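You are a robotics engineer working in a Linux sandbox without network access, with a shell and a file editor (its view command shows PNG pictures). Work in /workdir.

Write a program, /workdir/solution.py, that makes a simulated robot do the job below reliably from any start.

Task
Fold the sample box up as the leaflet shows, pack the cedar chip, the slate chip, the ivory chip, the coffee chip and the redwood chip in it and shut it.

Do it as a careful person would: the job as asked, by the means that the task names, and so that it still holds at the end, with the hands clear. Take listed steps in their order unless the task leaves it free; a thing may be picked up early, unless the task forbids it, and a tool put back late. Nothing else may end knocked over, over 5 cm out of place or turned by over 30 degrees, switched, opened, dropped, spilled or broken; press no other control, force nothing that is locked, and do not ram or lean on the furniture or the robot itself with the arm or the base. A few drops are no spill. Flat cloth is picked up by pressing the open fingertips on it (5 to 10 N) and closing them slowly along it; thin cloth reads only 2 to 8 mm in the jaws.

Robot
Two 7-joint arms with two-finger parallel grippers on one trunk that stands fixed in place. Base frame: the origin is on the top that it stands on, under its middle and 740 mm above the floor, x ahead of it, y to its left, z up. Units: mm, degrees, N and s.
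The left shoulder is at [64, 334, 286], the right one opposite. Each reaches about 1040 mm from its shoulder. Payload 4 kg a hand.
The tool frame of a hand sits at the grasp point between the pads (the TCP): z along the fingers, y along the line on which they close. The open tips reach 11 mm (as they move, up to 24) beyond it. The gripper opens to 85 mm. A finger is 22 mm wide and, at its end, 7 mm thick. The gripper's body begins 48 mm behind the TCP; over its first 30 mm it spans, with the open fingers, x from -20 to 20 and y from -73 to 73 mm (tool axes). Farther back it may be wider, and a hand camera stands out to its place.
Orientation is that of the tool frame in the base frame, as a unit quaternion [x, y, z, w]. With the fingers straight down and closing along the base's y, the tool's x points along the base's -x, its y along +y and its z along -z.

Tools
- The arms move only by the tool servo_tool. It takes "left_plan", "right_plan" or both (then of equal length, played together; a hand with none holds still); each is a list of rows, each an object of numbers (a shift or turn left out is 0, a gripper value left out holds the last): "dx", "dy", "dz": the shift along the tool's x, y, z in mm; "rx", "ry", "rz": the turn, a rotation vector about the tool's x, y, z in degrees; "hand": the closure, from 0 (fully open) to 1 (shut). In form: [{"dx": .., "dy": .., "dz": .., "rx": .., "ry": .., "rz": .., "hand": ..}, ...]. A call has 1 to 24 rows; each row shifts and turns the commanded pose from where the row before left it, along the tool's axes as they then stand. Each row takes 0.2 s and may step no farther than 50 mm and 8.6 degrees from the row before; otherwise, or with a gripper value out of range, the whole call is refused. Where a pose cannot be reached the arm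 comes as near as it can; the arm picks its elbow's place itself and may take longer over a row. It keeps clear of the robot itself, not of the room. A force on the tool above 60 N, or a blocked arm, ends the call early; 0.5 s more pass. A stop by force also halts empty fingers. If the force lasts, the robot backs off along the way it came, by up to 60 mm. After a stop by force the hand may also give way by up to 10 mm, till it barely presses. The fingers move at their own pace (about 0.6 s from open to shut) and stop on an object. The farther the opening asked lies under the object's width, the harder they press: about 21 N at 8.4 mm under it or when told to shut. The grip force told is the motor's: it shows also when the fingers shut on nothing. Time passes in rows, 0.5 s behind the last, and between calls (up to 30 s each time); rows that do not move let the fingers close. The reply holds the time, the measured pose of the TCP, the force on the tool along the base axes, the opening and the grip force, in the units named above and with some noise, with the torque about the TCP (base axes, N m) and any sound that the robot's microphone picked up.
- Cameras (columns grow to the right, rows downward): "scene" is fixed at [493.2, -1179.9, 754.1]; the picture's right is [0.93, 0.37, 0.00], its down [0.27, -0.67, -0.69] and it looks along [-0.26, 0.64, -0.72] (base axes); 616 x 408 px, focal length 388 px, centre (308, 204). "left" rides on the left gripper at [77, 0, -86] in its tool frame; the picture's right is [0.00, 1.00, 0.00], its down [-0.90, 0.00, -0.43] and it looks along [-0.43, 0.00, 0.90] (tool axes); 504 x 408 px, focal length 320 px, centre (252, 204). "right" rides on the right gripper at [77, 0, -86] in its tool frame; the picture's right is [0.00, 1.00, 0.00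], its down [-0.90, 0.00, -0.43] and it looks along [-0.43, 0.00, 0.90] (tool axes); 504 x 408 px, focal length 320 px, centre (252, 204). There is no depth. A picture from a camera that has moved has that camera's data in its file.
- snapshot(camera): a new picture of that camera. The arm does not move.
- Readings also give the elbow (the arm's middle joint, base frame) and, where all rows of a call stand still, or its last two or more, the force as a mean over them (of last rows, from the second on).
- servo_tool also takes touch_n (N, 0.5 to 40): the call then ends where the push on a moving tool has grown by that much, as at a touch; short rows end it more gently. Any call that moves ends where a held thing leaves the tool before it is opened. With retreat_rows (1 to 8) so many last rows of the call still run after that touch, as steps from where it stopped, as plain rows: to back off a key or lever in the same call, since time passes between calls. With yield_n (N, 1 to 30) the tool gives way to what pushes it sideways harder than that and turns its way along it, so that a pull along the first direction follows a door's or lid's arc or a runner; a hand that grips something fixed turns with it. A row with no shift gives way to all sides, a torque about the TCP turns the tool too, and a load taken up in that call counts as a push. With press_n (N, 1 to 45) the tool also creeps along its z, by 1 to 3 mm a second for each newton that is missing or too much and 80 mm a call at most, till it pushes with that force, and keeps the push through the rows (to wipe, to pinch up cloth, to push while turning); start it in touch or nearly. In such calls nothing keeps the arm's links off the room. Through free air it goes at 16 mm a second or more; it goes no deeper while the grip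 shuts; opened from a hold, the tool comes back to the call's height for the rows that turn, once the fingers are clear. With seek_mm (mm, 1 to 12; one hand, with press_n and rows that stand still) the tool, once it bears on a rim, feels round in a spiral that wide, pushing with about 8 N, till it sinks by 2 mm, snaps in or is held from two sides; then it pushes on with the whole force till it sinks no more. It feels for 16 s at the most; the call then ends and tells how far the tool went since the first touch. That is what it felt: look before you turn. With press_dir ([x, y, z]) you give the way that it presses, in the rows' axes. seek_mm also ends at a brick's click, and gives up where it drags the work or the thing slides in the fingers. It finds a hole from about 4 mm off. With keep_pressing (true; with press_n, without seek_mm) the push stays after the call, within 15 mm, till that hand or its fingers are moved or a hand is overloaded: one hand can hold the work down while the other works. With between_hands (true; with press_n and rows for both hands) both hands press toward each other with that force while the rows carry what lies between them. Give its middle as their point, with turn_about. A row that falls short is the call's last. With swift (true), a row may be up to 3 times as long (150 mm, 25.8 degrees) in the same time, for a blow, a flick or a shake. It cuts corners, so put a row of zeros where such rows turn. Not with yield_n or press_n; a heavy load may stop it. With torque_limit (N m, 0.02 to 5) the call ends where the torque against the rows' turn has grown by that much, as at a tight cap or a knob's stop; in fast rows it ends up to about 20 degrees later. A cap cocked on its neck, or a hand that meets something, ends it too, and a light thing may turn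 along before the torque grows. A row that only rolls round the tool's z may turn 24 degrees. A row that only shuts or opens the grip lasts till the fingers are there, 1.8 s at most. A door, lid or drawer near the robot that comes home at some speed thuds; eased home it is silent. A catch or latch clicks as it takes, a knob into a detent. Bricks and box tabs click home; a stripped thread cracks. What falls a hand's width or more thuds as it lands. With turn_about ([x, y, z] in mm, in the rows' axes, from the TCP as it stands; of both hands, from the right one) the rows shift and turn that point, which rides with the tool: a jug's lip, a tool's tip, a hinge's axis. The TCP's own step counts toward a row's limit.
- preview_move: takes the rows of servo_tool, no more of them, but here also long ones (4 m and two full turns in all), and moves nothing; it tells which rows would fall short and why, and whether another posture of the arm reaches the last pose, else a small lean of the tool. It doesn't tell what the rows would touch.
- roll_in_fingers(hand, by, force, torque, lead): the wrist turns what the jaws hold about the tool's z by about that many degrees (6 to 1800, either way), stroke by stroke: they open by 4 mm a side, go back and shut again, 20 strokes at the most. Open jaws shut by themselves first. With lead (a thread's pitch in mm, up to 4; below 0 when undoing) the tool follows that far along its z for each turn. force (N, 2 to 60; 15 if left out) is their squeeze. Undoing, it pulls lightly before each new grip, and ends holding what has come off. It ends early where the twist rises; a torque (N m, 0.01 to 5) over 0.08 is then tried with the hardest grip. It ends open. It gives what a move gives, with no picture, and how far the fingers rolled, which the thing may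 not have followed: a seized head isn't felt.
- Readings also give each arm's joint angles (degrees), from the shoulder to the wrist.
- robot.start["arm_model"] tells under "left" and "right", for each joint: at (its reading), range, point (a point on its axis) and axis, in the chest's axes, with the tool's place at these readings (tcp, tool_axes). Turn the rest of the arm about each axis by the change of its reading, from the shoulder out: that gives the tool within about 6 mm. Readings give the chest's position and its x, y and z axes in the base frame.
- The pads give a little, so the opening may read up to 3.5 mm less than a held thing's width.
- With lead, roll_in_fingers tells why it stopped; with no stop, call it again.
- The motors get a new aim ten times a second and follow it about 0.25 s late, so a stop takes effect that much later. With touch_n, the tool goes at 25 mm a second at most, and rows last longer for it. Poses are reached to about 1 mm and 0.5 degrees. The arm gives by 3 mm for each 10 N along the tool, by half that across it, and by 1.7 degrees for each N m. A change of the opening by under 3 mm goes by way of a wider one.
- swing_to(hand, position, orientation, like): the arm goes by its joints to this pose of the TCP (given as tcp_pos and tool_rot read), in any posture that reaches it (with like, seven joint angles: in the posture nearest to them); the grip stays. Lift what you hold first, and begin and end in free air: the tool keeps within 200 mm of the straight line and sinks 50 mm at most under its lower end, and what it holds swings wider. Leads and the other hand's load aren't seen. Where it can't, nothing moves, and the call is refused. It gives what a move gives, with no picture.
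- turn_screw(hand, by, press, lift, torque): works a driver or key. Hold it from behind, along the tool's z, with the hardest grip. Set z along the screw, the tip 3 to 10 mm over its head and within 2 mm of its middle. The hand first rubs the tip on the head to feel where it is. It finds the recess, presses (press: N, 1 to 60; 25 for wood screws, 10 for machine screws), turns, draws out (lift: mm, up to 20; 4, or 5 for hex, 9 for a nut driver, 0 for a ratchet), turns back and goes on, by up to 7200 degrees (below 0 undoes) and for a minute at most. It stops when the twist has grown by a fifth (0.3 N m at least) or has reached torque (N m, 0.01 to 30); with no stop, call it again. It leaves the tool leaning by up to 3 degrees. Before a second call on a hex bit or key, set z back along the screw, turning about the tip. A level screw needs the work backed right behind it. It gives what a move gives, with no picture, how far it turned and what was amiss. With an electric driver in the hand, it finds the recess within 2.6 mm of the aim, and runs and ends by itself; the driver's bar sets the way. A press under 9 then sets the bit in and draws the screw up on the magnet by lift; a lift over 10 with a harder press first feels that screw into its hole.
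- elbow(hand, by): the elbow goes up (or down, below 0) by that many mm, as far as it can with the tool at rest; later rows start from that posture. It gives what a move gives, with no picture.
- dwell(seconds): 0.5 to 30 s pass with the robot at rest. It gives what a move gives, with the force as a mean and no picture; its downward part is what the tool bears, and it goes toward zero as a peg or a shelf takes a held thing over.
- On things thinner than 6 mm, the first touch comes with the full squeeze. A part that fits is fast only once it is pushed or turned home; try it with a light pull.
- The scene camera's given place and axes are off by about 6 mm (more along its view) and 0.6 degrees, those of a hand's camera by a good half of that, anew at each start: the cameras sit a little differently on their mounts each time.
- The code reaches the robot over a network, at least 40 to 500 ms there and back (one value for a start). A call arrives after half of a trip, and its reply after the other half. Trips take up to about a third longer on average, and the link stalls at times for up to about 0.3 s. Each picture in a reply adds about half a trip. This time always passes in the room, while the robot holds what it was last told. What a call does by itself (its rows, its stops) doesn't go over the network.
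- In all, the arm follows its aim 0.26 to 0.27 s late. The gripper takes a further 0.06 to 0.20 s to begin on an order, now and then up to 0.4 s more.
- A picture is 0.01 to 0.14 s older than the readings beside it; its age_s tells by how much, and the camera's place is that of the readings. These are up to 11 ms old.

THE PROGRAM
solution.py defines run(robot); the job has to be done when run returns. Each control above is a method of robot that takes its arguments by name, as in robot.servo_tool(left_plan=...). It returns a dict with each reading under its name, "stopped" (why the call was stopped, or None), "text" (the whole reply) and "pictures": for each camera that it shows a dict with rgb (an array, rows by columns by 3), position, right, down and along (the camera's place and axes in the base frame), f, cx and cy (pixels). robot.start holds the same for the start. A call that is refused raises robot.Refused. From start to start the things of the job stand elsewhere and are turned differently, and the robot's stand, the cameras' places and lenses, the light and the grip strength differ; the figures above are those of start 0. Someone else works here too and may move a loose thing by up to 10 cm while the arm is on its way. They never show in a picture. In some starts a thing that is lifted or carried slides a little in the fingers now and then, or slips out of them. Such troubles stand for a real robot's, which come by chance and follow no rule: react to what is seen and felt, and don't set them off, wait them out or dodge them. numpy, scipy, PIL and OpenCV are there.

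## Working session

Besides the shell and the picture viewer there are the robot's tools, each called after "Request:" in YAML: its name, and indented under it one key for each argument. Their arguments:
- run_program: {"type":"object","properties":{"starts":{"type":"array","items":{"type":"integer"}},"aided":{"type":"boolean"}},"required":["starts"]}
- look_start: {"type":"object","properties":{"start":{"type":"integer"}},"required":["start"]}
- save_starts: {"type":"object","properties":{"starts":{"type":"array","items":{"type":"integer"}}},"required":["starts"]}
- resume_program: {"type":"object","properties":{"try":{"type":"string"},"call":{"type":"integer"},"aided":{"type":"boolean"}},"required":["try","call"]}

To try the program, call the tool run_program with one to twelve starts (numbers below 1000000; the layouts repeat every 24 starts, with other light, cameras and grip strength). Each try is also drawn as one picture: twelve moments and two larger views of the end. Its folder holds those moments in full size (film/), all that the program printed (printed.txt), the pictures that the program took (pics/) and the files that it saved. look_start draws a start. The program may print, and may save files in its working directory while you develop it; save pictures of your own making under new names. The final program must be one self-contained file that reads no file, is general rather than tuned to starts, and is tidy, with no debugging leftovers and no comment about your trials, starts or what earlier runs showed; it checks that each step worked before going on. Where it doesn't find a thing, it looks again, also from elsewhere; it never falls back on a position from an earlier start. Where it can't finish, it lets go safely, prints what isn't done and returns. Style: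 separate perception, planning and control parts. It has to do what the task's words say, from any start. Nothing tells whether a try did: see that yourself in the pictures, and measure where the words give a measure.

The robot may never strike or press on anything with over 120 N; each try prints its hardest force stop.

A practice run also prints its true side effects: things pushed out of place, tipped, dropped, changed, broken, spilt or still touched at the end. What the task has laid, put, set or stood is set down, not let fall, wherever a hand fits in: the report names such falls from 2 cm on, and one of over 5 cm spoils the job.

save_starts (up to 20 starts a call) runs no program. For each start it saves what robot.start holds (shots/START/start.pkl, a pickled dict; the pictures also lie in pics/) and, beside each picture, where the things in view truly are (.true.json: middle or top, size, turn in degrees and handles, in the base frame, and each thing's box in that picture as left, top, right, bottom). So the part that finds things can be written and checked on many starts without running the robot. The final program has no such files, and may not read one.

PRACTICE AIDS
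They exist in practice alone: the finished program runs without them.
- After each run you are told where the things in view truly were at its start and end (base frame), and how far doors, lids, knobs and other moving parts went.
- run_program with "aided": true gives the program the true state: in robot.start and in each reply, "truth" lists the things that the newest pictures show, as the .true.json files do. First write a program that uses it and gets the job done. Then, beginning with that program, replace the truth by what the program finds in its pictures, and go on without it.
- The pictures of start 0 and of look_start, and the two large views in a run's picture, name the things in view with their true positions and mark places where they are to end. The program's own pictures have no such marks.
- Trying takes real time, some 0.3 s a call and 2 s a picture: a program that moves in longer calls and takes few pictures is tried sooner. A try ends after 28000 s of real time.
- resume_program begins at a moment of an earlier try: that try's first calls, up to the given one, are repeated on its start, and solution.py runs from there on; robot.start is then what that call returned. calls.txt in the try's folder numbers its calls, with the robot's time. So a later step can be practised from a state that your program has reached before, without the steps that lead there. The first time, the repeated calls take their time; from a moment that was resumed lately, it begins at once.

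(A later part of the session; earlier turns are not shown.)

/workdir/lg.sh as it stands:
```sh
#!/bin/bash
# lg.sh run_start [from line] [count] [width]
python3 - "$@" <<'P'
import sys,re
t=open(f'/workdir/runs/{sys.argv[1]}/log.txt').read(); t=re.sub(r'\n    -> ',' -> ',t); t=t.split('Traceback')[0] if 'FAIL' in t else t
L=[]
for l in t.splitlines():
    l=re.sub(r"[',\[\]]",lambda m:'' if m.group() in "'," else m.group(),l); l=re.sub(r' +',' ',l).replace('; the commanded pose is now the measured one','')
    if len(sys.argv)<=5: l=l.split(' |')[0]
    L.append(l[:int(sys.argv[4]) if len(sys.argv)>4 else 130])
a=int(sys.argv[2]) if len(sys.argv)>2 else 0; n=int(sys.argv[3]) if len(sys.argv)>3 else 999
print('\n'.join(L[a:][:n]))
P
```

```bash
cd /workdir; cat src/a_geom.py; cat src/c_steps.py
```

```text
"""Folds the sample box, packs the five chips and shuts the lid.

Parts: geometry (the blank's net), perception, planning, control, and the job itself.
Lengths are in mm, angles in degrees, forces in N.
"""
import contextlib
import itertools
import re

import cv2
import numpy as np
from scipy import ndimage, sparse
from scipy.sparse.csgraph import dijkstra
from scipy.spatial import ConvexHull, KDTree
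from scipy.spatial.distance import cdist
from scipy.spatial.transform import Rotation

# ======================================================================================
# Geometry
# ======================================================================================

UP = np.array([0.0, 0.0, 1.0])
FLIPS = (1, -1)


class Trouble(Exception):
    """A step could not be planned or did not work."""


def unit(v):
    v = np.asarray(v, float)
    return v / np.maximum(np.linalg.norm(v, axis=-1, keepdims=True), 1e-9)


def dot(a, b):
    return np.sum(a * b, axis=-1)


def turn(axis, degrees):
    x, y, z = unit(axis)
    cross = np.array([[0, -z, y], [z, 0, -x], [-y, x, 0]])
    return np.eye(3) + sind(degrees) * cross + (1 - cosd(degrees)) * cross @ cross


def cosd(degrees):
    return np.cos(np.radians(degrees))


def sind(degrees):
    return np.sin(np.radians(degrees))


def wrap(degrees, period=360.0):
    return (degrees + period / 2) % period - period / 2


def heading(degrees):
    return np.array([cosd(degrees), sind(degrees), 0.0])


def bearing(v):
    return np.degrees(np.arctan2(v[..., 1], v[..., 0]))


def tool_frame(along, closing):
    """Orientation of a hand whose fingers point `along` and close along `closing`."""
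    z = unit(along)
    y = unit(closing - z * (closing @ z))
    return np.column_stack([np.cross(y, z), y, z])


def tip_reach(width):
    """How far the fingertips stand out beyond the TCP at this opening."""
    return np.sqrt(57.5 ** 2 - (width / 2 - 5.7) ** 2) - 33.0


def level(points, height=0.0):
    return np.concatenate([points, np.full((*points.shape[:-1], 1), height)], -1)


def lattice(low, high, step):
    return np.stack(np.meshgrid(*[np.arange(a, b + step / 2, step) for a, b in zip(low, high)], indexing="ij"), -1)


def rim(outline, step, margin=3.0):
    """Points along a polygon's sides, with their outward normals."""
    outline = np.asarray(outline, float)
    ahead = np.roll(outline, -1, 0)
    winding = np.sign(np.sum(outline[:, 0] * ahead[:, 1] - outline[:, 1] * ahead[:, 0]))
    points, normals = [], []
    for a, b in zip(outline, ahead):
        length = np.linalg.norm(b - a) - 2 * margin
        count = int(round(length / step))
        along = unit(b - a)
        points += [a + along * (margin + length * (k + 0.5) / count) for k in range(count)]
        normals += [winding * np.array([along[1], -along[0]])] * max(count, 0)
    return np.array(points).reshape(-1, 2), np.array(normals).reshape(-1, 2)


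CARD = 3.0
WALL = 48.0
CHIP = np.array([45.0, 70.0, 19.0])
SIDE_X, EAR_Y, END_Y, LID_Y, FLAP_Y, WING_X = 111.5, 83.3, 86.5, 134.4, 297.7, 107.0


def _net():
    """The flat blank: panel -> (parent, point on its crease, direction away from it, outline).

    The origin is the middle of the base, X runs to the right side and Y towards the lid.
    """
    def strip(half, y0, y1):
        return [(-half, y0), (half, y0), (half, y1), (-half, y1)]

    inner = [(109.5, -141.5), (106.5, -186.5), (80, -186.5), (78, -189.3), (48.5, -189.3), (46.5, -186.5)]
    net = {
        "base": (None, (0, 0), (0, 1), strip(SIDE_X, -END_Y, END_Y)),
        "front wall": ("base", (0, -END_Y), (0, -1), strip(SIDE_X, -END_Y, -134.6)),
        "wall top": ("front wall", (0, -134.6), (0, -1), strip(110.0, -134.6, -141.5)),
        "inner wall": ("wall top", (0, -141.5), (0, -1), inner + [(-x, y) for x, y in inner[::-1]]),
        "back wall": ("base", (0, END_Y), (0, 1), strip(SIDE_X, END_Y, LID_Y)),
        "lid": ("back wall", (0, LID_Y), (0, 1), strip(WING_X, LID_Y, FLAP_Y)),
        "lid flap": ("lid", (0, FLAP_Y), (0, 1), [(-102, FLAP_Y), (102, FLAP_Y), (90, 336), (-90, 336)]),
    }
    for word, s in (("right", 1), ("left", -1)):
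        def mirrored(points):
            return [(s * x, y) for x, y in points]

        side = word + " side"
        net[side] = ("base", (s * SIDE_X, 0), (s, 0),
                     mirrored([(SIDE_X, -EAR_Y), (159.5, -EAR_Y), (159.5, EAR_Y), (SIDE_X, EAR_Y)]))
        net[word + " front ear"] = (side, (s * 136, -EAR_Y), (0, -1), mirrored(
            [(114.5, -EAR_Y), (114.5, -142), (147.5, -142), (157.5, -123.5), (157.5, -EAR_Y)]))
        net[word + " back ear"] = (side, (s * 136, EAR_Y), (0, 1), mirrored(
            [(114.5, EAR_Y), (114.5, 137.5), (147.5, 137.5), (157.5, 118.5), (157.5, EAR_Y)]))
        net[word + " lid wing"] = ("lid", (s * WING_X, 225), (s, 0), mirrored(
            [(WING_X, 140), (117, 146), (126, 152), (137, 167), (146.8, 185), (146.5, 275), (WING_X, 290)]))
    return {name: (parent, np.array([*at, CARD / 2]), np.array([*out, 0.0]), np.array(outline, float))
            for name, (parent, at, out, outline) in net.items()}


NET = _net()
HULLS = {panel: ConvexHull(NET[panel][3]).equations for panel in NET}
SIDES, WINGS = ("left side", "right side"), ("left lid wing", "right lid wing")


def covers(panel, flat, margin=0.0):
    return (flat @ HULLS[panel][:, :2].T + HULLS[panel][:, 2] < margin).all(-1)


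def on_blank(flat, margin=0.0):
    return np.any([covers(panel, flat, margin) for panel in NET], 0)


def family(panel):
    """The panel and all that hang on it."""
    return [panel] + [member for child in NET if NET[child][0] == panel for member in family(child)]


def limb(panel):
    """All the panels of the chain on the base that this one belongs to."""
    return family(panel) if NET[panel][0] == "base" else limb(NET[panel][0])


def side_sign(panel):
    return np.sign(NET[panel][1][0])


class Box:
    """Where the blank lies, how far each crease is folded, and whether it is tipped onto an end wall."""

    def __init__(self, origin, yaw, angles=None, rests_on="base"):
        self.origin = np.array([origin[0], origin[1], 0.0])
        self.yaw, self.rests_on = float(yaw), rests_on
        self.angles = dict.fromkeys(NET, 0.0) | (angles or {})
        self.axes = turn(UP, self.yaw)
        self._placed = {None: self._hinged(self.axes, self.origin, rests_on, -self.angles[rests_on])}

    @staticmethod
    def _hinged(rot, shift, panel, angle):
        _, at, (x, y, _), _ = NET[panel]
        own = turn((y, -x, 0), angle)
        return rot @ own, shift + rot @ (at - own @ at)

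    def folded(self, angles, rests_on=None):
        return Box(self.origin, self.yaw, self.angles | angles, rests_on or self.rests_on)

    def moved(self, x, y, yaw):
        return Box((x, y), yaw, self.angles, self.rests_on)

    def placement(self, panel=None):
        """Rotation and shift that take the panel from the flat net to the base frame."""
        if panel not in self._placed:
            self._placed[panel] = self._hinged(*self.placement(NET[panel][0]), panel, self.angles[panel])
        return self._placed[panel]

    def point(self, p, panel=None):
        rot, shift = self.placement(panel)
        return np.asarray(p, float) @ rot.T + shift

    def local(self, p):
        return (np.asarray(p, float) - self.origin) @ self.axes

    def crease(self, panel):
        """A point on the panel's crease, its unfolded direction and the side it folds to."""
        parent, at, out, _ = NET[panel]
        rot = self.placement(parent)[0]
        return self.point(at, parent), rot @ out, rot @ UP

    def plates(self, panels=NET):
        """The panels as blocks (middle, axes, half sizes)."""
        spans = {panel: (NET[panel][3].min(0), NET[panel][3].max(0)) for panel in panels}
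        return [(self.point([*(low + high) / 2, CARD / 2], panel), self.placement(panel)[0],
                 np.array([*(high - low) / 2, CARD / 2])) for panel, (low, high) in spans.items()]

    def edge_points(self):
        """Points along all the panels' edges."""
        return np.concatenate([self.point(level(np.concatenate([flat, rim(flat, 35.0)[0]]), CARD / 2), panel)
                               for panel, (_, _, _, flat) in NET.items()])

    def balance_point(self):
        middles, _, halves = (np.array(part) for part in zip(*self.plates()))
        return np.average(middles, 0, halves.prod(1))


class Chip:
    """A chip lying flat: its middle and the direction of its short side."""

    def __init__(self, centre, yaw):
        self.centre, self.yaw = np.asarray(centre, float), float(yaw)
        self.axes = turn(UP, self.yaw)
        self.block = self.centre, self.axes, CHIP / 2


# ---- the steps of folding ------------------------------------------------------------
# Each step takes the box's shape: the box as it is folded now, lying at the origin.

SLOTS = [(0, 38), (-53, -18), (53, -18), (-53, -30), (53, -30), (0, -25), (-53, 20), (53, 20)]
CHIP_GRIPS = [(pitch, offset, lengthwise) for pitch in range(-40, 41, 10)
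              for offset, lengthwise in ((-15, 0), (0, 0), (15, 0), (0, 1))]
HOVER, CHIP_GAP = 95.0, 21.0


def except_for(*panels):
    moving = {member for panel in panels for member in family(panel)}
    return [panel for panel in NET if panel not in moving]


def stylus(box, crease, along, pitch, flip, edgewise=False):
    """Poses of a finger that bears on a panel, by how far out from its crease and how high it touches."""
    at, out, up = box.crease(crease)
    axis = np.cross(up, out)
    axis *= np.sign(axis @ (box.axes[:, 0] + box.axes[:, 1]))
    rot = turn(out, pitch) @ tool_frame(-up, flip * (axis if edgewise else out))
    thick, wide = (11, 7) if edgewise else (7, 11)
    at = at + axis * along + out * thick + up * (wide * abs(sind(pitch)) - CARD / 2)
    return lambda x, z, width=0.0: fingers(at + out * (x + width / 2) + up * z, rot, width)


def on_outside(angle, radius):
    """Where, out from the crease and up from the table, a panel's outer face lies at this radius."""
    return radius * cosd(angle) + CARD / 2 * sind(angle), radius * sind(angle) + CARD / 2 * (1 - cosd(angle))


def holding(shape, spots, states=()):
    """Shut fingers that press the base onto the table at one of the spots; on the lid, they tip the box back first."""
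    def path(box, x, y, azimuth, pitch, flip):
        ahead = heading(box.yaw + azimuth)
        rot = tool_frame(ahead * sind(pitch) - UP * cosd(pitch), flip * np.cross(UP, ahead))
        raised = box.angles["back wall"] * np.array([1, 0.66, 0.33, 0.05]) if y > LID_Y else [0]
        tips = [box.origin + box.axes @ [x, y + (y - END_Y) * (cosd(a) - 1), CARD + (y - END_Y) * sind(a)] for a in raised]
        down = [fingers(tip + UP * (3 + 11 * sind(pitch)), rot) for tip in tips]
        return [lifted(down[0], 66)], down

    variants = [(*spot, azimuth, pitch, flip) for spot in spots for pitch in (0, 12, 24, 33, 42, 50, 58)
                for azimuth in range(0, 360, 20) for flip in FLIPS[:1 + (pitch > 0)]]
    return Part(shape, path, variants, lambda x, y, azimuth, pitch, flip: 0.3 * pitch + 4 * (flip < 0),
                [(state, NET) for state in states or [shape]], lambda x, y, *_: (x, y), keys=2)


def dragging(shape):
    """One finger on the flat blank's balance point."""
    def path(box, azimuth, pitch):
        ahead = heading(box.yaw + azimuth)
        rot = tool_frame(ahead * sind(pitch) - UP * cosd(pitch), np.cross(UP, ahead))
        down = fingers(box.balance_point() * [1, 1, 0] + UP * (CARD + 3 + 11 * sind(pitch)), rot)
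        return [lifted(down, 66)], [down]

    return Part(shape, path, itertools.product(range(0, 360, 30), (0, 15)), lambda azimuth, pitch: pitch, keys=2)


def side_grip(box, side, along, pitch, flip, height=22.0, width=0.0, out=0.0):
    base, _ = box.placement()
    rot = turn(base[:, 0], pitch) @ tool_frame(-base[:, 2], flip * base[:, 0])
    return fingers(box.point([side_sign(side) * (SIDE_X + out), along, height]), rot, width)


def closing_on_side(box, side, *grip):
    """Poses over the side, round it, and shut on it."""
    lean = 32 * cosd(box.angles[side])
    around = side_grip(box, side, *grip, 38.0, lean)
    shut = side_grip(box, side, *grip)
    return [lifted(around, 100 - grip[-1])], [around, side_grip(box, side, *grip, 20.0, 0.6 * lean), shut]


def gripping(shape, side):
    """A hand that takes the box by a side."""
    return Part(shape, lambda box, *grip: closing_on_side(box, side, *grip, 22.0),
                itertools.product((-48, 0, 48), (-24, -12, 0, 12, 24), FLIPS),
                lambda along, pitch, flip: 0.3 * abs(pitch) + 0.08 * abs(along), [(shape, except_for(side))],
                keys=2, panel=side)


def squaring(shape, side):
    return Step([gripping(shape, side)])


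def raising_side(shape, side):
    """The finger bites the side's edge and lifts it a little, then gets under it and folds it well over."""
    def path(box, along, pitch, flip):
        pose, start = stylus(box, side, along, pitch, flip, True), np.clip(box.angles[side], 20, 75)
        low = max(WALL * sind(start) - 13, 1)
        under = [pose(WALL * cosd(start) + 12, low)]
        under += [pose(WALL * cosd(a) - 4, WALL * (sind(a) - sind(start)) + low) for a in np.linspace(start, 75, 6)]
        over = [pose(x - 3, z) for x, z in (on_outside(a, 38) for a in (90, 105, 120, 135, 150, 158))]
        return [pose(WALL + 10, 70)], [pose(WALL + 5, 5)], under + over, [pose(-15, 40), pose(10, 55), pose(10, 100)]

    sign = side_sign(side)
    work = Part(shape, path, itertools.product(range(-40, 61, 20), range(-15, 16, 5), FLIPS),
                lambda along, pitch, flip: 0.3 * abs(pitch) + 0.06 * pitch ** 2 + 0.1 * abs(along), [(shape, except_for(side))],
                lambda along, *_: (sign * (SIDE_X + WALL + 5), along))
    spots = itertools.product((0, -20 * sign, -40 * sign), range(-40, 61, 20))
    return Step([work, holding(shape, spots)], [shape.folded({side: 90})],
                together=lambda work, hold: 0.2 * abs(hold[0]) + 3 * abs(hold[1] - work[0]))


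def turning_ear(shape, ear):
    """The finger pushes the ear's tip round, well past square."""
    side, length = NET[ear][0], np.ptp(NET[ear][3][:, 1])
    start = shape.angles[ear] - 25 if shape.angles[ear] > 20 else -55

    def path(box, roll, lean, azimuth):
        rot = turn(heading(box.yaw + azimuth), lean) @ tool_frame(-UP, heading(box.yaw + roll))
        _, out, inward = (unit(v * [1, 1, 0]) for v in box.crease(ear))
        hinge = box.point([side_sign(side) * (SIDE_X + 20), NET[ear][1][1], CARD / 2], side) * [1, 1, 0]

        def pose(a):
            radial, ahead = out * cosd(a) + inward * sind(a), inward * cosd(a) - out * sind(a)
            radius, height = np.interp(a, [40, 90], [length - 2, length - 14]), np.interp(a, [0, 50], [16, 24])
            return fingers(hinge + radial * radius - ahead * 14 + UP * height, rot)

        return [lifted(pose(start), 70)], [pose(a) for a in np.linspace(start, 144, 10)], [pose(119), lifted(pose(104), 70)]

    leans = [(0, 0), *itertools.product((10, 20), range(0, 360, 45))]
    work = Part(shape, path, [(roll, *lean) for roll in range(0, 360, 45) for lean in leans],
                lambda roll, lean, azimuth: lean + 3 * (roll % 90 > 0), [(shape, except_for(side))], keys=6)
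    return Step([work, holding(shape, itertools.product((-70, 0, 70), (-40, 0, 40)))],
                together=lambda work, hold: 0.02 * abs(hold[1]))


TILT = 66.0


def tilting(shape, wall):
    """A hand grips a side and rocks the box onto an end wall, which creases that wall alone."""
    end = np.sign(NET[wall][1][1])

    def path(box, sign, pitch, flip):
        side, grip = SIDES[int(sign > 0)], (end * 66, pitch, flip, 10 + 11 * abs(sind(pitch)))
        rocking = [lifted(side_grip(box.folded({wall: a}, wall), side, *grip), -np.interp(a, [25, 45], [0, 3]))
                   for a in np.linspace(0, TILT, 7)[1:]]
        return *closing_on_side(box, side, *grip), rocking

    states = [shape.folded({wall: a}, wall) for a in (TILT / 3, 2 * TILT / 3, TILT)]
    work = Part(shape, path, itertools.product(FLIPS, end * np.arange(0, 41, 10), FLIPS),
                lambda sign, pitch, flip: 0.3 * abs(pitch - end * TILT / 2))
    work.plates = [plate for state in states for plate in state.plates()]
    return Step([work], states, [(x, end * y) for x in (-85, 85) for y in (END_Y, 180)])


def rocking_on_wall(box, along, pitch, flip):
    changes = 3.5 * np.array([1, 2, 3, 4, 4, 3, 2, 1, 0])
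    return [stylus(box, "front wall", along, pitch + change, flip)(-8, 10) for change in (*-changes, *changes)]


def rolling(shape):
    """The finger raises the front wall and bends it over; the open fingers then roll the inner wall down inside."""
    def path(box, along, pitch, flip, first_pitch):
        pose = stylus(box, "front wall", along, pitch, flip)
        start, bent = np.clip(box.angles["front wall"], 14, 70), np.clip(box.angles["wall top"] + box.angles["inner wall"], 0, 88)

        def behind(wall, bend, back=0):
            leaning = stylus(box, "front wall", along, np.interp(wall, [start, 80], [first_pitch, pitch]), flip)
            a, x, z = wall + bend, WALL * cosd(wall) + back, WALL * sind(wall)
            if a < 95:
                return leaning(x + 51 * cosd(a) + 5, max(z + 51 * sind(a) - np.interp(a, [22, 65, 90], [28, 14, 9]), 7))
            out, up = on_outside(a, np.interp(a, [90, 140], [43, 38]))
            return leaning(x + out - 3.5, z + up)

        up = [behind(start, bent, 16)] + [behind(wall, bent) for wall in (*np.linspace(start, 75, 6), 85, 92)]
        over = [behind(90, max(bend, bent)) for bend in (15, 30, 45, 60, 75, 88)]
        spread = [pose(-43, 53, width) for width in (8, 16, 24, 32, 40, 48)]
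        down = [pose(-43, 45, 48), pose(-43, 37, 43), pose(-43, 28, 39), pose(-41, 20, 36), pose(-38, 14, 33)]
        shut = [pose(-5 - width, 8, width) for width in (27, 21, 15, 9)] + [pose(-10.5, 8)] * 4
        return ([lifted(up[0], 80)], up + over + spread, down + shut, rocking_on_wall(box, along, pitch, flip),
                [pose(-25.5, 12, 30)] * 3 + [pose(-25.5, 100, 30)])

    variants = itertools.product(range(-75, 76, 25), range(-20, 21, 10), FLIPS, (-25, -12, 0, 12, 25))
    work = Part(shape, path, [v for v in variants if abs(v[1] - v[3]) < 30],
                lambda along, pitch, flip, first: 0.7 * abs(pitch) + 0.3 * abs(first) + 0.1 * abs(along),
                [(shape, except_for("front wall", "left front ear", "right front ear"))], keys=16)
    states = [shape.folded({"front wall": 90, "wall top": min(a, 90), "inner wall": max(a - 90, 0)}) for a in (30, 60, 90, 135)]
    hold = holding(shape, itertools.product(range(-75, 76, 25), (35, 68)), [shape, *states])
    return Step([work, hold], states[:1], [(-60, -END_Y), (60, -END_Y)], lambda work, hold: 0.4 * abs(hold[0] - work[0]))


def clinching(shape):
    """The fingers squeeze the rolled wall low down, then press on its top so that the tabs go home."""
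    def path(box, along, pitch, flip):
        pose = stylus(box, "front wall", along, pitch, flip)
        squeeze = [pose(-10.5 - width / 2, 9, width) for width in (30, 20, 12, 0, 0, 0, 0, 0)]
        return ([pose(-25.5, 90, 30)], squeeze, rocking_on_wall(box, along, pitch, flip),
                [pose(-25.5, 9, 30)] * 3 + [pose(-25.5, 70, 30)], [pose(-10.5, 70)] * 3 + [pose(-10.5, 55)])

    return Step([Part(shape, path, itertools.product((-30, 0, 30), (-10, 0, 10), FLIPS),
                      lambda along, pitch, flip: 0.7 * abs(pitch) + 0.15 * abs(along))], footing=[(-60, -END_Y), (60, -END_Y)])


def crimping(shape, panel):
    """The fingers take a wing or the flap by its edge, rock the lid onto the table and turn the panel over."""
    wing, depth = "wing" in panel, 23.0
    length, end = (40, 106) if wing else (38, 112)

    def path(box, skew, flip):
        start = box.angles[panel]

        def pose(a, raised=1.0, askew=0.0, width=0.0, back=0.0):
            state = box.folded({"back wall": 2 + (box.angles["back wall"] - 2) * raised, "lid": box.angles["lid"] * raised})
            at, out, up = state.crease(panel)
            at = at + state.placement("lid")[0][:, 1] * 8 * wing
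            radial, normal = out * cosd(a) + up * sind(a), up * cosd(a) - out * sind(a)
            closing = up * cosd(a + askew) - out * sind(a + askew)
            rot = turn(closing, skew) @ tool_frame(-out * cosd(a + askew) - up * sind(a + askew), flip * closing)
            tip = (at + radial * (length - depth / cosd(askew) + 9 * abs(sind(skew)))
                   + normal * CARD / 2 - closing * max(width, CARD) / 2)
            return fingers(tip - rot[:, 2] * back, rot, max(width, CARD))[0], rot, width

        askew = max((45 if wing else 35) - start, 0)
        close = [pose(start, 1, askew, 45, 2)]
        close += [pose(start + askew - m, 1, m, (depth * sind(m) / cosd(m) + CARD) * (m > 0)) for m in np.linspace(askew, 0, 5)]
        close += close[-1:] * 2
        released = pose(65)
        return ([pose(start, 1, askew, 45, 70)], close, [pose(70, 0.5), pose(90, 0), pose(end, 0)],
                [pose(90, 0), pose(70, 0.3), released] + [opened(released, 35)] * 3
                + [shifted(opened(released, 35), -70 * released[1][:, 2])])

    work = Part(shape, path, itertools.product(range(-30, 31, 15), FLIPS), lambda skew, flip: 0.4 * abs(skew), keys=14)
    return Step([work], [shape.folded({}, "back wall")], [(-70, 235), (70, 235), (0, END_Y)] if wing else [(-80, 150), (80, 150)])


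def flattening(shape):
    """One hand holds the lid down on the table while the other folds the flap right over."""
    def path(box, along, pitch, flip):
        pose = stylus(box.folded({}, "back wall"), "lid flap", along, pitch, flip, True)
        over = [pose(x - 1, z) for x, z in (on_outside(a, 30) for a in (75, 90, 105, 120, 135, 150, 163))]
        return [pose(35, 110)], [pose(35, 22)] + over, [pose(-15, 30), pose(10, 40), pose(20, 110)]

    rocked = shape.folded({}, "back wall")
    work = Part(shape, path, itertools.product((-50, 0, 50), range(-20, 21, 10), FLIPS),
                lambda along, pitch, flip: 0.7 * abs(pitch) + 0.04 * abs(along), [(rocked, except_for("lid flap"))],
                lambda along, *_: (along, 235))
    return Step([work, holding(shape, itertools.product(range(-50, 51, 25), (165, 195, 225)), [rocked])], [rocked],
                together=lambda work, hold: 0.05 * abs(hold[0] - work[0]))


def chip_pose(chip, grip, turned, height, gap=CHIP_GAP):
    """The pose with the fingertips beside a chip, open by `gap` more than it, and `height` over its underside when shut."""
    pitch, offset, lengthwise = grip
    closing, span = heading(chip.yaw + turned + 90 * lengthwise), CHIP[int(lengthwise)]
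    tip = chip.centre + np.cross(UP, closing) * offset + UP * (height - CHIP[2] / 2 + 11 * abs(sind(pitch)))
    return opened(fingers(tip, turn(closing, pitch) @ tool_frame(-UP, closing), span), min(span + gap, OPEN))


def chip_path(chip, grip, turned):
    return [chip_pose(chip, grip, turned, height) for height in (HOVER, 25, 5)]


def free_slots(packed):
    """Places in the box's frame for the next chip: first beside those that are packed, then on top of one."""
    lower = [chip for chip in packed if chip.centre[2] < CHIP[2]]
    upper = [chip.block for chip in packed if chip not in lower]
    outline = level(rim(CHIP[:2] / 2 * [(-1, -1), (1, -1), (1, 1), (-1, 1)], 8.0, 0.0)[0])
    places = [np.array([*slot, CARD + CHIP[2] / 2]) for slot in SLOTS]
    places = [place for place in places if block_gap(place + outline, 0.0, [chip.block for chip in lower]) > 4.5]
    tops = [np.clip(chip.centre + UP * CHIP[2], [-53, -30, 0], [53, 42, WALL]) for chip in lower[::-1]]
    return places + [top for top in tops if block_gap(top + outline, 0.0, upper) > 4.5]


def slot_place(box, slot):
    return Chip(box.point(slot), box.yaw)


def packing(shape, slot, packed, chip, hand, picks):
    """The hand sets a chip down in a slot, in the grip with which it picked the chip up."""
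    def path(box, *variant):
        over, near, down = (chip_pose(slot_place(box, slot), variant[:3], variant[3], height, 8)
                            for height in (120 - slot[2], 25, 5))
        return [over], [near, down]

    variants = [(*grip, turned) for grip in picks for turned in (0, 180)]
    gaps = block_gap(hand_spheres(*stack([path(shape, *variant)[1][1] for variant in variants])), HAND_RADII,
                     [neighbour.block for neighbour in packed])
    work = Part(shape, path, variants, lambda *variant: picks[variant[:3]][0], [(shape, NET)], allowed=gaps >= 3)
    work.errand = np.array([hand_spheres(*stack([chip_pose(chip, grip, picks[grip][1], height) for height in (14, HOVER)]))
                            for grip in map(tuple, work.variants[:, :3])])
    return Step([work], footing=list(itertools.product((-85, 85), (-60, 60))), hands=[hand])


def lid_edge_angle(box):
    edge = box.local(box.point([0, FLAP_Y, 0], "lid"))
    return np.degrees(np.arctan2(edge[2], edge[1] - END_Y))


def creasing_lid(shape):
    """One finger raises the lid and bends it forward while the other hand stands as a stop before the box."""
    def path(box, pitch, flip, lean):
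        x, y = box.axes[:, 0], box.axes[:, 1]
        rot, start = turn(x, -lean) @ turn(y, pitch) @ tool_frame(-UP, flip * y), lid_edge_angle(box)

        def pose(out, height):
            return fingers(box.point([0, END_Y + out + 7, height + 11 * abs(sind(pitch))]), rot)

        def behind(a, back=0):
            return pose(212 * cosd(a) + 5 + back, 212 * sind(a) - np.interp(a, [24, 90], [35, 25]))

        over = [pose(out, height + WALL) for out, height in (on_outside(90 + a, 140) for a in (10, 20, 30, 40))]
        return ([lifted(behind(start, 12), 80)], [behind(start, 12)] + [behind(a) for a in np.linspace(start, 90, 5)] + over,
                [over[0], behind(75), behind(55), lifted(behind(50, 12), 70)])

    def stop(box, pitch, lean, flip):
        x, y = box.axes[:, 0], box.axes[:, 1]
        there = fingers(box.point([0, -END_Y - 10.5, 18]), turn(x, lean) @ turn(y, pitch) @ tool_frame(-UP, flip * y))
        return [shifted(there, 80 * UP - 8 * y)], [shifted(there, -8 * y), there]

    states = [shape.folded({"back wall": a, "lid": b}) for a, b in ((55, 0), (90, 0), (90, 40))]
    work = Part(shape, path, itertools.product(range(-30, 31, 10), FLIPS, (0, 10)),
                lambda pitch, flip, lean: 0.5 * abs(pitch) + 0.3 * lean)
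    helper = Part(shape, stop, itertools.product(range(-50, 51, 10), (10, 20, 30), FLIPS),
                  lambda pitch, lean, flip: 0.2 * abs(pitch), [(states[-1], NET)])
    return Step([work, helper], states, list(itertools.product((-85, 85), (-70, 55))))


def tucking(shape):
    """Each hand takes a corner of the lid between its open fingers, so that the wing is held in as the lid comes down."""
    askew, width = 25, 55.0

    def path(box, sign, pitch, flip):
        y, outward = box.axes[:, 1], sign * box.axes[:, 0]

        def on(a, out=0.0, radius=128.0, off=0.0):
            normal, radial = y * cosd(a) + UP * sind(a), UP * cosd(a) - y * sind(a)
            closing = outward * cosd(askew) - normal * sind(askew)
            rot = turn(closing * sign, pitch) @ tool_frame(-UP + closing * closing[2], flip * closing)
            inner = (box.point([0, END_Y, WALL + CARD / 2]) + radial * radius
                     + normal * (CARD / 2 + 11 * abs(rot[:, 0] @ normal) + off)
                     + outward * (WING_X - 6 - width * cosd(askew) + 11 * abs(rot[:, 0] @ outward) + out))
            return fingers(inner + closing * width / 2, rot, width)

        def behind(a, back=0):
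            return shifted(on(0, 35, 163.5), y * (210 * cosd(a) + back) + UP * (210 * sind(a) - 240))

        start = min(lid_edge_angle(box), 90)
        rise = [behind(start, 16)] + [behind(a) for a in np.linspace(start, 90, 3)] + [on(14, 35), on(28, 35)]
        down = [on(28, 18)] + [on(a) for a in (28, 38, 48, 58, 68)]
        return [lifted(rise[0], 80)], rise, down, [on(68, 16), on(68, 16, off=12), lifted(on(68, 16, off=12), 90)]

    parts = [Part(shape, path, itertools.product([sign], range(-30, 31, 10), FLIPS),
                  lambda sign, pitch, flip: 0.3 * abs(pitch), keys=12) for sign in FLIPS]
    return Step(parts, [shape.folded({"back wall": 90, "lid": a}) for a in (10, 45)], list(itertools.product((-85, 85), (-70, 55))))


def pressing(shape):
    """One finger follows the lid down till it lies on the walls."""
    def path(box, roll, lean, azimuth):
        rot = turn(heading(box.yaw + azimuth), lean) @ tool_frame(-UP, heading(box.yaw + roll))
        poses = [fingers(box.point([0, y, z + 8 * sind(lean)]), rot) for y, z in ((-25, 210), (-10, 140), (-30, 90), (-35, 49))]
        return poses[:1], poses[1:], [lifted(poses[-1], 15), lifted(poses[-1], 150)]

    leans = [(0, 0), *itertools.product((10, 20), range(0, 360, 45))]
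    return Step([Part(shape, path, [(roll, *lean) for roll in range(0, 360, 90) for lean in leans],
                      lambda roll, lean, azimuth: 0.5 * lean)], footing=[(0, -60)])
```

```bash
cd /workdir; for k in 14 17; do echo == $k; ./lg.sh 091_start$k 0 999 230 x | cut -c1-230; done
```

```text
== 14
calibrated True [np.float64(1.0) np.float64(1.0) np.float64(1.0) np.float64(1.0) np.float64(1.0) np.float64(1.0) np.float64(1.0) 0.0 0.0 0.0 0.0 np.float64(0.98) np.float64(1.0) np.float64(1.0)]
 [59-71] seek None 16 missing 0 [2 1 1 1 1]
survey 14 [-0.2 0.8] 0.3 45.0 [401.6 306.8 279.8 972.8] [2 1 1 1 1]
[78] raise_side left side (l [-40 -5 1]) (r [0 -40 220 42 1]) -> F 19 28 | ls87 lfe-13 lbe-13
[108] slide (r [0 0 1]) [ 545.4 -277.8 273.5] -> F 1 1 | ls87 lfe-13 lbe-13
[125] raise_side right side (r [20 0 -1]) (l [-20 20 0 33 1]) -> F 27 19 | rs88 rfe-16 rbe-16 ls87 lfe-13 lbe-13
[156] turn_ear left front ear (l [0 0 0]) (r [70 0 300 0 1]) -> F 2 20 | rs88 rfe-16 rbe-16 ls81 lfe85 lbe-13
[175] turn_ear right front ear (r [0 10 180]) (l [-70 0 60 12 1]) -> F 20 1 | rs82 rfe84 rbe-16 ls81 lfe85 lbe-13
[194] tilt front wall (l [-1 -10 1]) -> F 5 1 | fw26 rs82 rfe83 rbe-16 ls87 lfe85 lbe-13
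[217] square left side (r [0 0 1]) -> F 1 1 | fw26 rs82 rfe83 rbe-16 ls87 lfe85 lbe-13
[222] square right side (r [0 0 1]) -> F 1 1 | fw25 rs88 rfe83 rbe-16 ls87 lfe85 lbe-13
[224] slide (r [0 0 1]) [ 471.2 -272.4 231.8] -> F 1 1 | fw25 rs88 rfe83 rbe-16 ls87 lfe85 lbe-13
[240] roll inner wall (l [25 0 1 0]) (r [25 68 260 24 1])
 [248] STOP stopped in row 3 (left hand): the held thing left the tool [[58.9 63.9 -2.3 49.6 2.5 66.1 67.4] [-13.2 52.9 -3.3 84.2 -13.5 62.9 -29.4]] -> F 9 26 | fw90 wt77 iw102 rs90 rfe90 rbe-16 ls87 lfe90 lbe-13
[261] clinch wall top (l [0 0 -1])
 [265] TEXT heard: click click -> F 16 1 | fw89 wt82 iw97 rs90 rfe90 rbe-16 ls90 lfe90 lbe-13
[275] turn_ear right back ear (r [90 0 0]) (l [-70 -40 0 0 1]) -> F 18 1 | fw90 wt82 iw97 rs90 rfe90 rbe86 ls90 lfe90 lbe-13
[292] turn_ear left back ear (r [0 10 135]) (l [70 0 40 24 1]) -> F 20 2 | fw90 wt82 iw97 rs90 rfe90 rbe86 ls90 lfe90 lbe86
[312] tilt back wall (r [-1 40 -1]) -> F 2 8 | fw90 wt82 iw97 bw22 rs90 rfe90 rbe85 ls91 lfe90 lbe85
[329] slide (r [0 0 -1]) [ 472.3 -271.6 271.4] -> F 1 1 | fw90 wt82 iw97 bw22 rs90 rfe90 rbe85 ls90 lfe90 lbe85
[348] crimp right lid wing (r [0 -1]) -> F 1 1 | fw90 wt82 iw97 bw23 rs90 rfe90 rbe85 rlw54 ls90 lfe90 lbe85
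[364] crimp left lid wing (r [0 1]) -> F 1 1 | fw90 wt82 iw97 bw22 rs90 rfe90 rbe85 rlw54 ls90 lfe90 lbe85 llw60
[371] slide (r [0 0 1]) [ 506.7 -390.2 331.7] -> F 1 1 | fw90 wt82 iw97 bw22 rs90 rfe90 rbe85 rlw54 ls90 lfe90 lbe85 llw60
[387] crimp lid flap (l [15 1]) -> F 2 2 | fw90 wt82 iw97 bw23 lf65 rs90 rfe90 rbe84 rlw54 ls90 lfe90 lbe84 llw60
[402] flatten lid flap (l [-50 -10 1]) (r [0 165 80 0 1]) -> F 4 19 | fw90 wt82 iw97 bw23 lf94 rs90 rfe90 rbe84 rlw54 ls90 lfe90 lbe84 llw60
[413] pack_one
 [434] packed [ 0.4 37.3 12.5] 0 [1] -> F 2 1 | fw90 wt82 iw97 bw23 lf94 rs90 rfe90 rbe84 rlw54 ls90 lfe90 lbe84 llw60
[434] pack_one
 [449] packed [-53. -18. 12.5] 0 [1] -> F 2 2 | fw90 wt82 iw97 bw23 lf94 rs90 rfe90 rbe84 rlw54 ls90 lfe90 lbe84 llw60
[449] pack_one
 [467] packed [ 53.2 -23. 12.5] 0 [4] -> F 1 2 | fw90 wt82 iw97 bw23 lf94 rs90 rfe90 rbe84 rlw54 ls90 lfe90 lbe84 llw60
[467] pack_one
 [486] packed [ 53.8 -27.7 31.5] 2 [1] -> F 1 5 | fw90 wt82 iw97 bw23 lf94 rs90 rfe90 rbe84 rlw54 ls90 lfe90 lbe84 llw60
[486] pack_one
 [503] packed [-55.7 -17.8 31.5] 0 [1] -> F 1 2 | fw90 wt82 iw97 bw23 lf94 rs90 rfe90 rbe84 rlw54 ls90 lfe90 lbe84 llw60
[503] slide (r [0 0 -1]) [ 422.5 -231.3 351.3] -> F 1 2 | fw90 wt82 iw97 bw23 lf94 rs90 rfe90 rbe84 rlw54 ls90 lfe90 lbe84 llw60
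[528] crease_lid lid (l [0 1 0]) (r [0 30 -1]) -> F 4 1 | fw90 wt82 iw97 bw23 lid18 lf94 rs90 rfe90 rbe84 rlw54 ls90 lfe90 lbe84 llw60
[537] slide (l [0 0 -1]) [ 342.4 -154. 330.8] -> F 2 1 | fw90 wt82 iw97 bw45 lid18 lf94 rs90 rfe90 rbe84 rlw54 ls90 lfe90 lbe86 llw60
[551] tuck lid (r [1 0 1]) (l [-1 0 1])
 [558] STOP stopped in row 3 (left hand): the held thing left the tool [[90.0 33.7 13.1 107.0 25.3 30.8 8.6] [-3.5 35.2 -8.8 103.6 -12.4 59.4 54.6]] -> F 5 4 | fw90 wt82 iw97 bw90 lid66 lf94 rs90 rfe90 rbe90 rlw88 ls90 lfe90 lbe86
[570] press_lid lid (l [0 0 0])
 [576] box shifted [ 1.8 -8. ] 0
 [576] SEE err [ 1.1 -7.9] 0.5 {} -> F 49 1 | fw90 wt95 iw84 bw90 lid76 lf94 rs90 rfe90 rbe90 rlw88 ls90 lfe90 lbe86 llw88
Trying the lid again: it stands at 77 degrees
 [579] SEE err [ 1.1 -7.8] 0.5 {}
 [582] SEE err [ 0.5 -8.7] 0.5 {}
 CHEATED
[582] press_lid lid (l [0 10 0])
 [588] box shifted [ 1.1 -13.1] 0
 [588] SEE err [ 1.1 -13.1] 0.1 {}
 CHEATED -> F 49 1 | fw90 wt95 iw84 bw90 lid76 lf94 rs90 rfe90 rbe90 rlw88 ls90 lfe90 lbe86 llw88
Trying the lid again: it stands at 76 degrees
 [592] box shifted [ 1.7 -12. ] 0
 [592] SEE err [ 1.7 -12. ] 0.1 {lf: (83 94) llw: (94 88)}
 CHEATED
 [596] box shifted [ 1.9 -12. ] 0
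 [596] SEE err [ 1.9 -12. ] 0.1 {}
 CHEATED
[596] press_lid lid (l [0 0 0])
 [602] box shifted [ 2.4 -19.6] 0
 [602] SEE err [ 2.4 -19.6] 0.0 {}
 CHEATED -> F 48 2 | fw89 wt95 iw84 bw90 lid76 lf94 rs90 rfe90 rbe90 rlw88 ls90 lfe90 lbe86 llw88
Trying the lid again: it stands at 76 degrees
 [605] box shifted [ 2.2 -19.6] 0
 [605] SEE err [ 2.2 -19.6] 0.0 {llw: (98 88)}
 CHEATED
 [612] box shifted [ 3.8 -18.4] 0
 [612] SEE err [ 3.8 -18.4] 0.1 {}
 CHEATED
[612] press_lid lid (l [180 20 0])
 [620] box shifted [ 2.9 -25. ] -0
 [620] SEE err [ 2.9 -25. ] -0.3 {}
 CHEATED -> F 50 1 | fw89 wt95 iw84 bw90 lid76 lf94 rs90 rfe90 rbe90 rlw88 ls90 lfe90 lbe86 llw88
Trying the lid again: it stands at 76 degrees
 [623] box shifted [ 2.9 -24.9] -0
 [623] SEE err [ 2.9 -24.9] -0.3 {}
 CHEATED
 [627] box shifted [ 3.9 -22.9] -0
 [627] SEE err [ 3.9 -22.9] -0.3 {}
 CHEATED
[627] press_lid lid (l [270 0 0])
 [634] box shifted [ 2.4 -28.4] -0
 [634] SEE err [ 2.4 -28.4] -0.5 {}
 CHEATED -> F 42 1 | fw89 wt95 iw84 bw90 lid76 lf94 rs90 rfe90 rbe90 rlw88 ls90 lfe90 lbe86 llw88
Trying the lid again: it stands at 76 degrees
 [637] box shifted [ 2.6 -28.4] -1
 [637] SEE err [ 2.6 -28.4] -0.5 {}
 CHEATED
 [643] box shifted [ 7.8 -20.7] -1
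 [643] SEE err [ 7.8 -20.7] -0.6 {}
 CHEATED
[643] press_lid lid (l [180 20 315])
 [651] box shifted [ 1.3 -33. ] -1
 [651] SEE err [ 1.3 -33. ] -0.7 {}
 CHEATED -> F 44 1 | fw89 wt95 iw84 bw90 lid76 lf94 rs90 rfe90 rbe90 rlw88 ls90 lfe90 lbe86 llw88
[651] FAIL e: it stands at 76 degrees

During handling of the above exception another exception occurred:

== 17
calibrated True [np.float64(1.0) np.float64(0.87) np.float64(0.91) np.float64(1.0) np.float64(0.88) np.float64(0.91) 0.0 0.0 np.float64(1.0) 0.0 0.0 np.float64(0.93)]
survey 12 [0.1 1.1] -0.2 89.0 [835.2 57.8 373.7 625.9] [1 1 1 2 2]
[42] raise_side right side (l [0 -10 -1]) (r [0 0 80 42 1])
 [57] box shifted [-8.9 -2.6] -0 -> F 18 25 | rs88 rfe-15 rbe-15
[66] slide (l [0 -12 -1]) [165.1 545.7 -7.5] -> F 1 1 | rs88 rfe-15 rbe-15
[88] raise_side left side (l [0 15 1]) (r [0 0 120 42 1])
 [106] box shifted [19.7 2.9] 1
 [115] box shifted [-7.8 -3.4] -0 -> F 22 27 | rs87 rfe-15 rbe-15 ls91 lfe-30 lbe-30
[115] slide (l [0 -12 1]) [176.4 548.3 -26.8] -> F 1 2 | rs88 rfe-15 rbe-15 ls91 lfe-30 lbe-30
[135] turn_ear right front ear (r [90 20 45]) (l [-70 40 280 12 1]) -> F 19 2 | rs82 rfe82 rbe-15 ls91 lfe-30 lbe-30
[151] slide (l [0 -12 1]) [137.5 546.1 -26.5] -> F 4 1 | rs82 rfe82 rbe-15 ls90 lfe-30 lbe-30
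[167] turn_ear left front ear (l [0 20 225]) (r [70 0 120 33 1]) -> F 1 19 | rs75 rfe82 rbe-15 ls83 lfe91 lbe-30
[179] slide (l [0 -24 1]) [ 97.7 669.4 93.7] -> F 1 1 | rs88 rfe82 rbe-15 ls83 lfe90 lbe-30
[199] tilt front wall (l [1 -10 1]) -> F 7 2 | fw34 rs88 rfe83 rbe-15 ls83 lfe90 lbe-30
[218] square right side (l [0 0 -1]) -> F 2 1 | fw34 rs88 rfe83 rbe-15 ls83 lfe90 lbe-30
[223] square left side (l [0 24 -1]) -> F 1 1 | fw34 rs88 rfe83 rbe-15 ls90 lfe90 lbe-30
[225] slide (l [0 0 -1]) [138.1 628.8 112.5] -> F 1 1 | fw34 rs88 rfe83 rbe-15 ls90 lfe90 lbe-30
[239] roll inner wall (l [-25 -20 -1 0]) (r [-25 35 0 50 1]) -> F 9 24 | fw90 wt77 iw102 rs90 rfe90 rbe-15 ls91 lfe90 lbe-30
[255] slide (l [0 0 -1]) [220.7 712.7 131.6] -> F 1 1 | fw90 wt78 iw101 rs90 rfe90 rbe-15 ls91 lfe90 lbe-30
[275] clinch wall top (l [0 0 -1])
 [279] TEXT heard: click click -> F 15 1 | fw90 wt81 iw98 rs90 rfe90 rbe-15 ls91 lfe90 lbe-30
[282] slide (l [0 24 1]) [220.5 472.2 51.4] -> F 1 1 | fw90 wt81 iw98 rs90 rfe90 rbe-15 ls91 lfe90 lbe-30
[306] turn_ear right back ear (l [0 10 90]) (r [-70 -40 60 12 1]) -> F 1 19 | fw90 wt81 iw98 rs90 rfe90 rbe90 ls91 lfe90 lbe-30
[317] slide (l [0 -24 1]) [141.3 557.5 -8.6] -> F 4 1 | fw90 wt81 iw98 rs90 rfe90 rbe90 ls91 lfe90 lbe-30
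[334] turn_ear left back ear (l [0 10 180]) (r [0 0 120 42 1]) -> F 1 19 | fw90 wt81 iw98 rs90 rfe90 rbe90 ls91 lfe90 lbe87
[345] slide (l [0 -12 -1]) [260.9 599.6 71.3] -> F 1 1 | fw90 wt81 iw98 rs90 rfe90 rbe90 ls91 lfe90 lbe86
[365] tilt back wall (l [1 30 -1]) -> F 13 2 | fw90 wt81 iw98 bw27 rs90 rfe90 rbe90 ls91 lfe90 lbe86
[387] crimp lid flap (l [-15 1]) -> F 2 2 | fw90 wt81 iw98 bw25 lf58 rs90 rfe90 rbe89 ls91 lfe90 lbe86
[396] slide (l [0 -12 -1]) [143.7 562.8 -8.5] -> F 2 1 | fw90 wt81 iw98 bw24 lf58 rs90 rfe90 rbe89 ls91 lfe90 lbe86
[413] crimp left lid wing (l [0 1]) -> F 1 1 | fw90 wt81 iw98 bw24 lf58 rs90 rfe90 rbe89 ls91 lfe90 lbe86 llw57
[423] slide (l [0 -12 1]) [ 60.8 561.5 -9.3] -> F 2 1 | fw90 wt81 iw98 bw24 lf58 rs90 rfe90 rbe89 ls90 lfe90 lbe86 llw57
[437] crimp right lid wing (l [0 -1]) -> F 3 1 | fw90 wt81 iw98 bw24 lf58 rs90 rfe90 rbe89 rlw60 ls90 lfe90 lbe86 llw56
[447] slide (l [0 -24 1]) [ 26.7 515.6 -67.9]
 [456] SEE err [8. 1.5] 0.9 {}
 CHEATED -> F 3 1 | fw90 wt81 iw98 bw24 lf58 rs90 rfe90 rbe89 rlw60 ls90 lfe90 lbe86 llw56
[463] flatten lid flap (l [0 -10 1]) (r [50 165 180 42 1]) -> F 5 19 | fw90 wt81 iw98 bw23 lf93 rs90 rfe90 rbe89 rlw60 ls90 lfe90 lbe86 llw56
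[476] pack_one
[476] slide (l [0 24 -1]) [ 69.4 635.8 -67.5] -> F 4 1 | fw90 wt81 iw98 bw24 lf93 rs90 rfe90 rbe89 rlw60 ls90 lfe90 lbe86 llw56
 [506] SEE err [5.9 2.5] 0.2 {}
 [511] packed [ 0.4 42.7 12.5] 0 [5] -> F 4 2 | fw90 wt81 iw98 bw24 lf93 rs90 rfe90 rbe89 rlw60 ls90 lfe90 lbe86 llw56
[511] pack_one
 [531] SEE err [6.2 1.4] 1.1 {}
 [536] packed [-51. -17.2 12.5] -9 [4] -> F 2 1 | fw90 wt81 iw98 bw24 lf93 rs90 rfe90 rbe89 rlw60 ls90 lfe90 lbe86 llw56
[536] pack_one
 [554] SEE err [4.2 3.6] -0.0 {}
 [559] packed [ 51.8 -20.8 12.5] 8 [3] -> F 2 1 | fw90 wt81 iw98 bw24 lf93 rs90 rfe90 rbe89 rlw60 ls90 lfe90 lbe86 llw56
[559] pack_one
 [582] SEE err [5.1 3.4] 0.1 {}
 [587] packed [ 50.8 -21.2 31.5] 0 [1] -> F 2 1 | fw90 wt81 iw98 bw24 lf93 rs90 rfe90 rbe89 rlw60 ls90 lfe90 lbe86 llw56
[587] pack_one
Trying a chip again: the fingers did not get the chip
 [601] SEE err [6.6 3. ] -0.3 {}
 [601-605] seek [284. 214.2 9.5] 1 missing 0 [1]
[605] pack_one
 [616] STOP stopped in row 4 (left hand): the held thing left the tool [[23.0 19.1 -0.6 126.7 -3.4 43.9 -11.9] [22.6 15.5 -9.9 82.5 2.6 82.3 -2.5]]
Trying a chip again: the move of the left hand ended early: stopped in row 4 (left hand): the held thing left the tool
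 [623] SEE err [6.8 2.8] -0.4 {}
 [623-626] seek [294.6 212.1 0. ] 1 missing 0 [1]
[626] pack_one
 [644] SEE err [6.9 1. ] 0.2 {rlw: (75 60)}
 [649] packed [-50.2 -30.6 31.5] 2 [2] -> F 1 1 | fw90 wt81 iw98 bw24 lf93 rs90 rfe90 rbe89 rlw60 ls90 lfe90 lbe86 llw56
[649] slide (l [0 -24 1]) [156.9 557. 13.2]
 [652] SEE err [5.5 3.4] -0.6 {rlw: (79 60)} -> F 1 1 | fw90 wt81 iw98 bw24 lf93 rs90 rfe90 rbe89 rlw60 ls90 lfe90 lbe86 llw56
[665] crease_lid lid (l [0 1 0]) (r [10 30 -1]) -> F 1 1 | fw90 wt81 iw98 bw45 lid19 lf94 rs90 rfe90 rbe90 rlw60 ls90 lfe90 lbe86 llw56
[677] slide (l [-48 -24 1]) [238.6 352.7 -97.1] -> F 2 1 | fw90 wt81 iw98 bw44 lid19 lf94 rs90 rfe90 rbe90 rlw60 ls90 lfe90 lbe87 llw56
[689] slide (r [0 0 -1]) [238.6 152.7 232.9]
 [700] SEE err [ 4. -3.5] -0.1 {} -> F 1 1 | fw90 wt81 iw98 bw44 lid19 lf94 rs90 rfe90 rbe90 rlw60 ls90 lfe90 lbe87 llw56
[708] tuck lid (r [1 10 -1]) (l [-1 0 -1])
 [715] STOP stopped in row 3 (right hand): the held thing left the tool [[-7.2 19.5 -1.0 136.7 -29.4 41.0 58.6] [97.0 29.6 3.5 115.6 41.0 35.1 3.0]] -> F 4 5 | fw90 wt81 iw98 bw90 lid66 lf93 rs90 rfe90 rbe90 rlw88 ls90 lfe90 lbe90
[724] press_lid lid (r [0 0 0])
 [725] STOP stopped in row 20 (right hand): the force on the tool passed its limit at 62 N (the readings are from after th [[1.4 6.4 1.7 113.1 -0.2 60.6 0.6] [77.8 40.5 8.9 87.0 -8.6 51.9 -103.1]]
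Trying the lid again: the move of the right hand ended early: stopped in row 20 (right hand): the force on the tool passed its limit at 62 N (the readings are from after the stop)
 [730] SEE err [ 0.4 -0.1] -0.2 {lf: (84 93) rlw: (99 88) llw: (66 88)}
 CHEATED
[733] press_lid lid (r [0 0 0]) -> F 1 59 | fw89 wt95 iw84 bw90 lid75 lf92 rs90 rfe90 rbe90 rlw88 ls90 lfe90 lbe90 llw88
Trying the lid again: it stands at 75 degrees
 [743] SEE err [-0.2 1.5] 0.2 {lf: (86 92) llw: (73 88)}
 CHEATED
[750] press_lid lid (r [180 10 270]) -> F 1 57 | fw89 wt95 iw84 bw90 lid75 lf92 rs90 rfe90 rbe90 rlw88 ls90 lfe90 lbe90 llw88
Trying the lid again: it stands at 76 degrees
 [762] SEE err [0.1 0.2] -0.2 {lf: (84 92) rlw: (99 88)}
[765] press_lid lid (r [0 10 225]) -> F 1 55 | fw89 wt95 iw84 bw90 lid75 lf92 rs90 rfe90 rbe90 rlw88 ls90 lfe90 lbe90 llw88
Trying the lid again: it stands at 77 degrees
 [775] SEE err [-0.2 0.8] 0.3 {rlw: (102 88) llw: (76 88)}
 [782] SEE err [-1.1 -1.1] 0.5 {rlw: (102 88)}
[782] press_lid lid (r [270 10 90])
 [793] SEE err [-0. 1.] -0.4 {rlw: (102 88)} -> F 1 54 | fw89 wt95 iw84 bw90 lid75 lf92 rs90 rfe90 rbe90 rlw88 ls90 lfe90 lbe90 llw88
Trying the lid again: it stands at 77 degrees
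 [796] SEE err [0.4 0.7] -0.4 {rlw: (104 88) llw: (76 88)}
 CHEATED
[801] press_lid lid (r [90 10 45]) -> F 2 57 | fw89 wt95 iw84 bw90 lid75 lf92 rs90 rfe90 rbe90 rlw88 ls90 lfe90 lbe90 llw88
[808] FAIL e: it stands at 77 degrees

During handling of the above exception another exception occurred:
```

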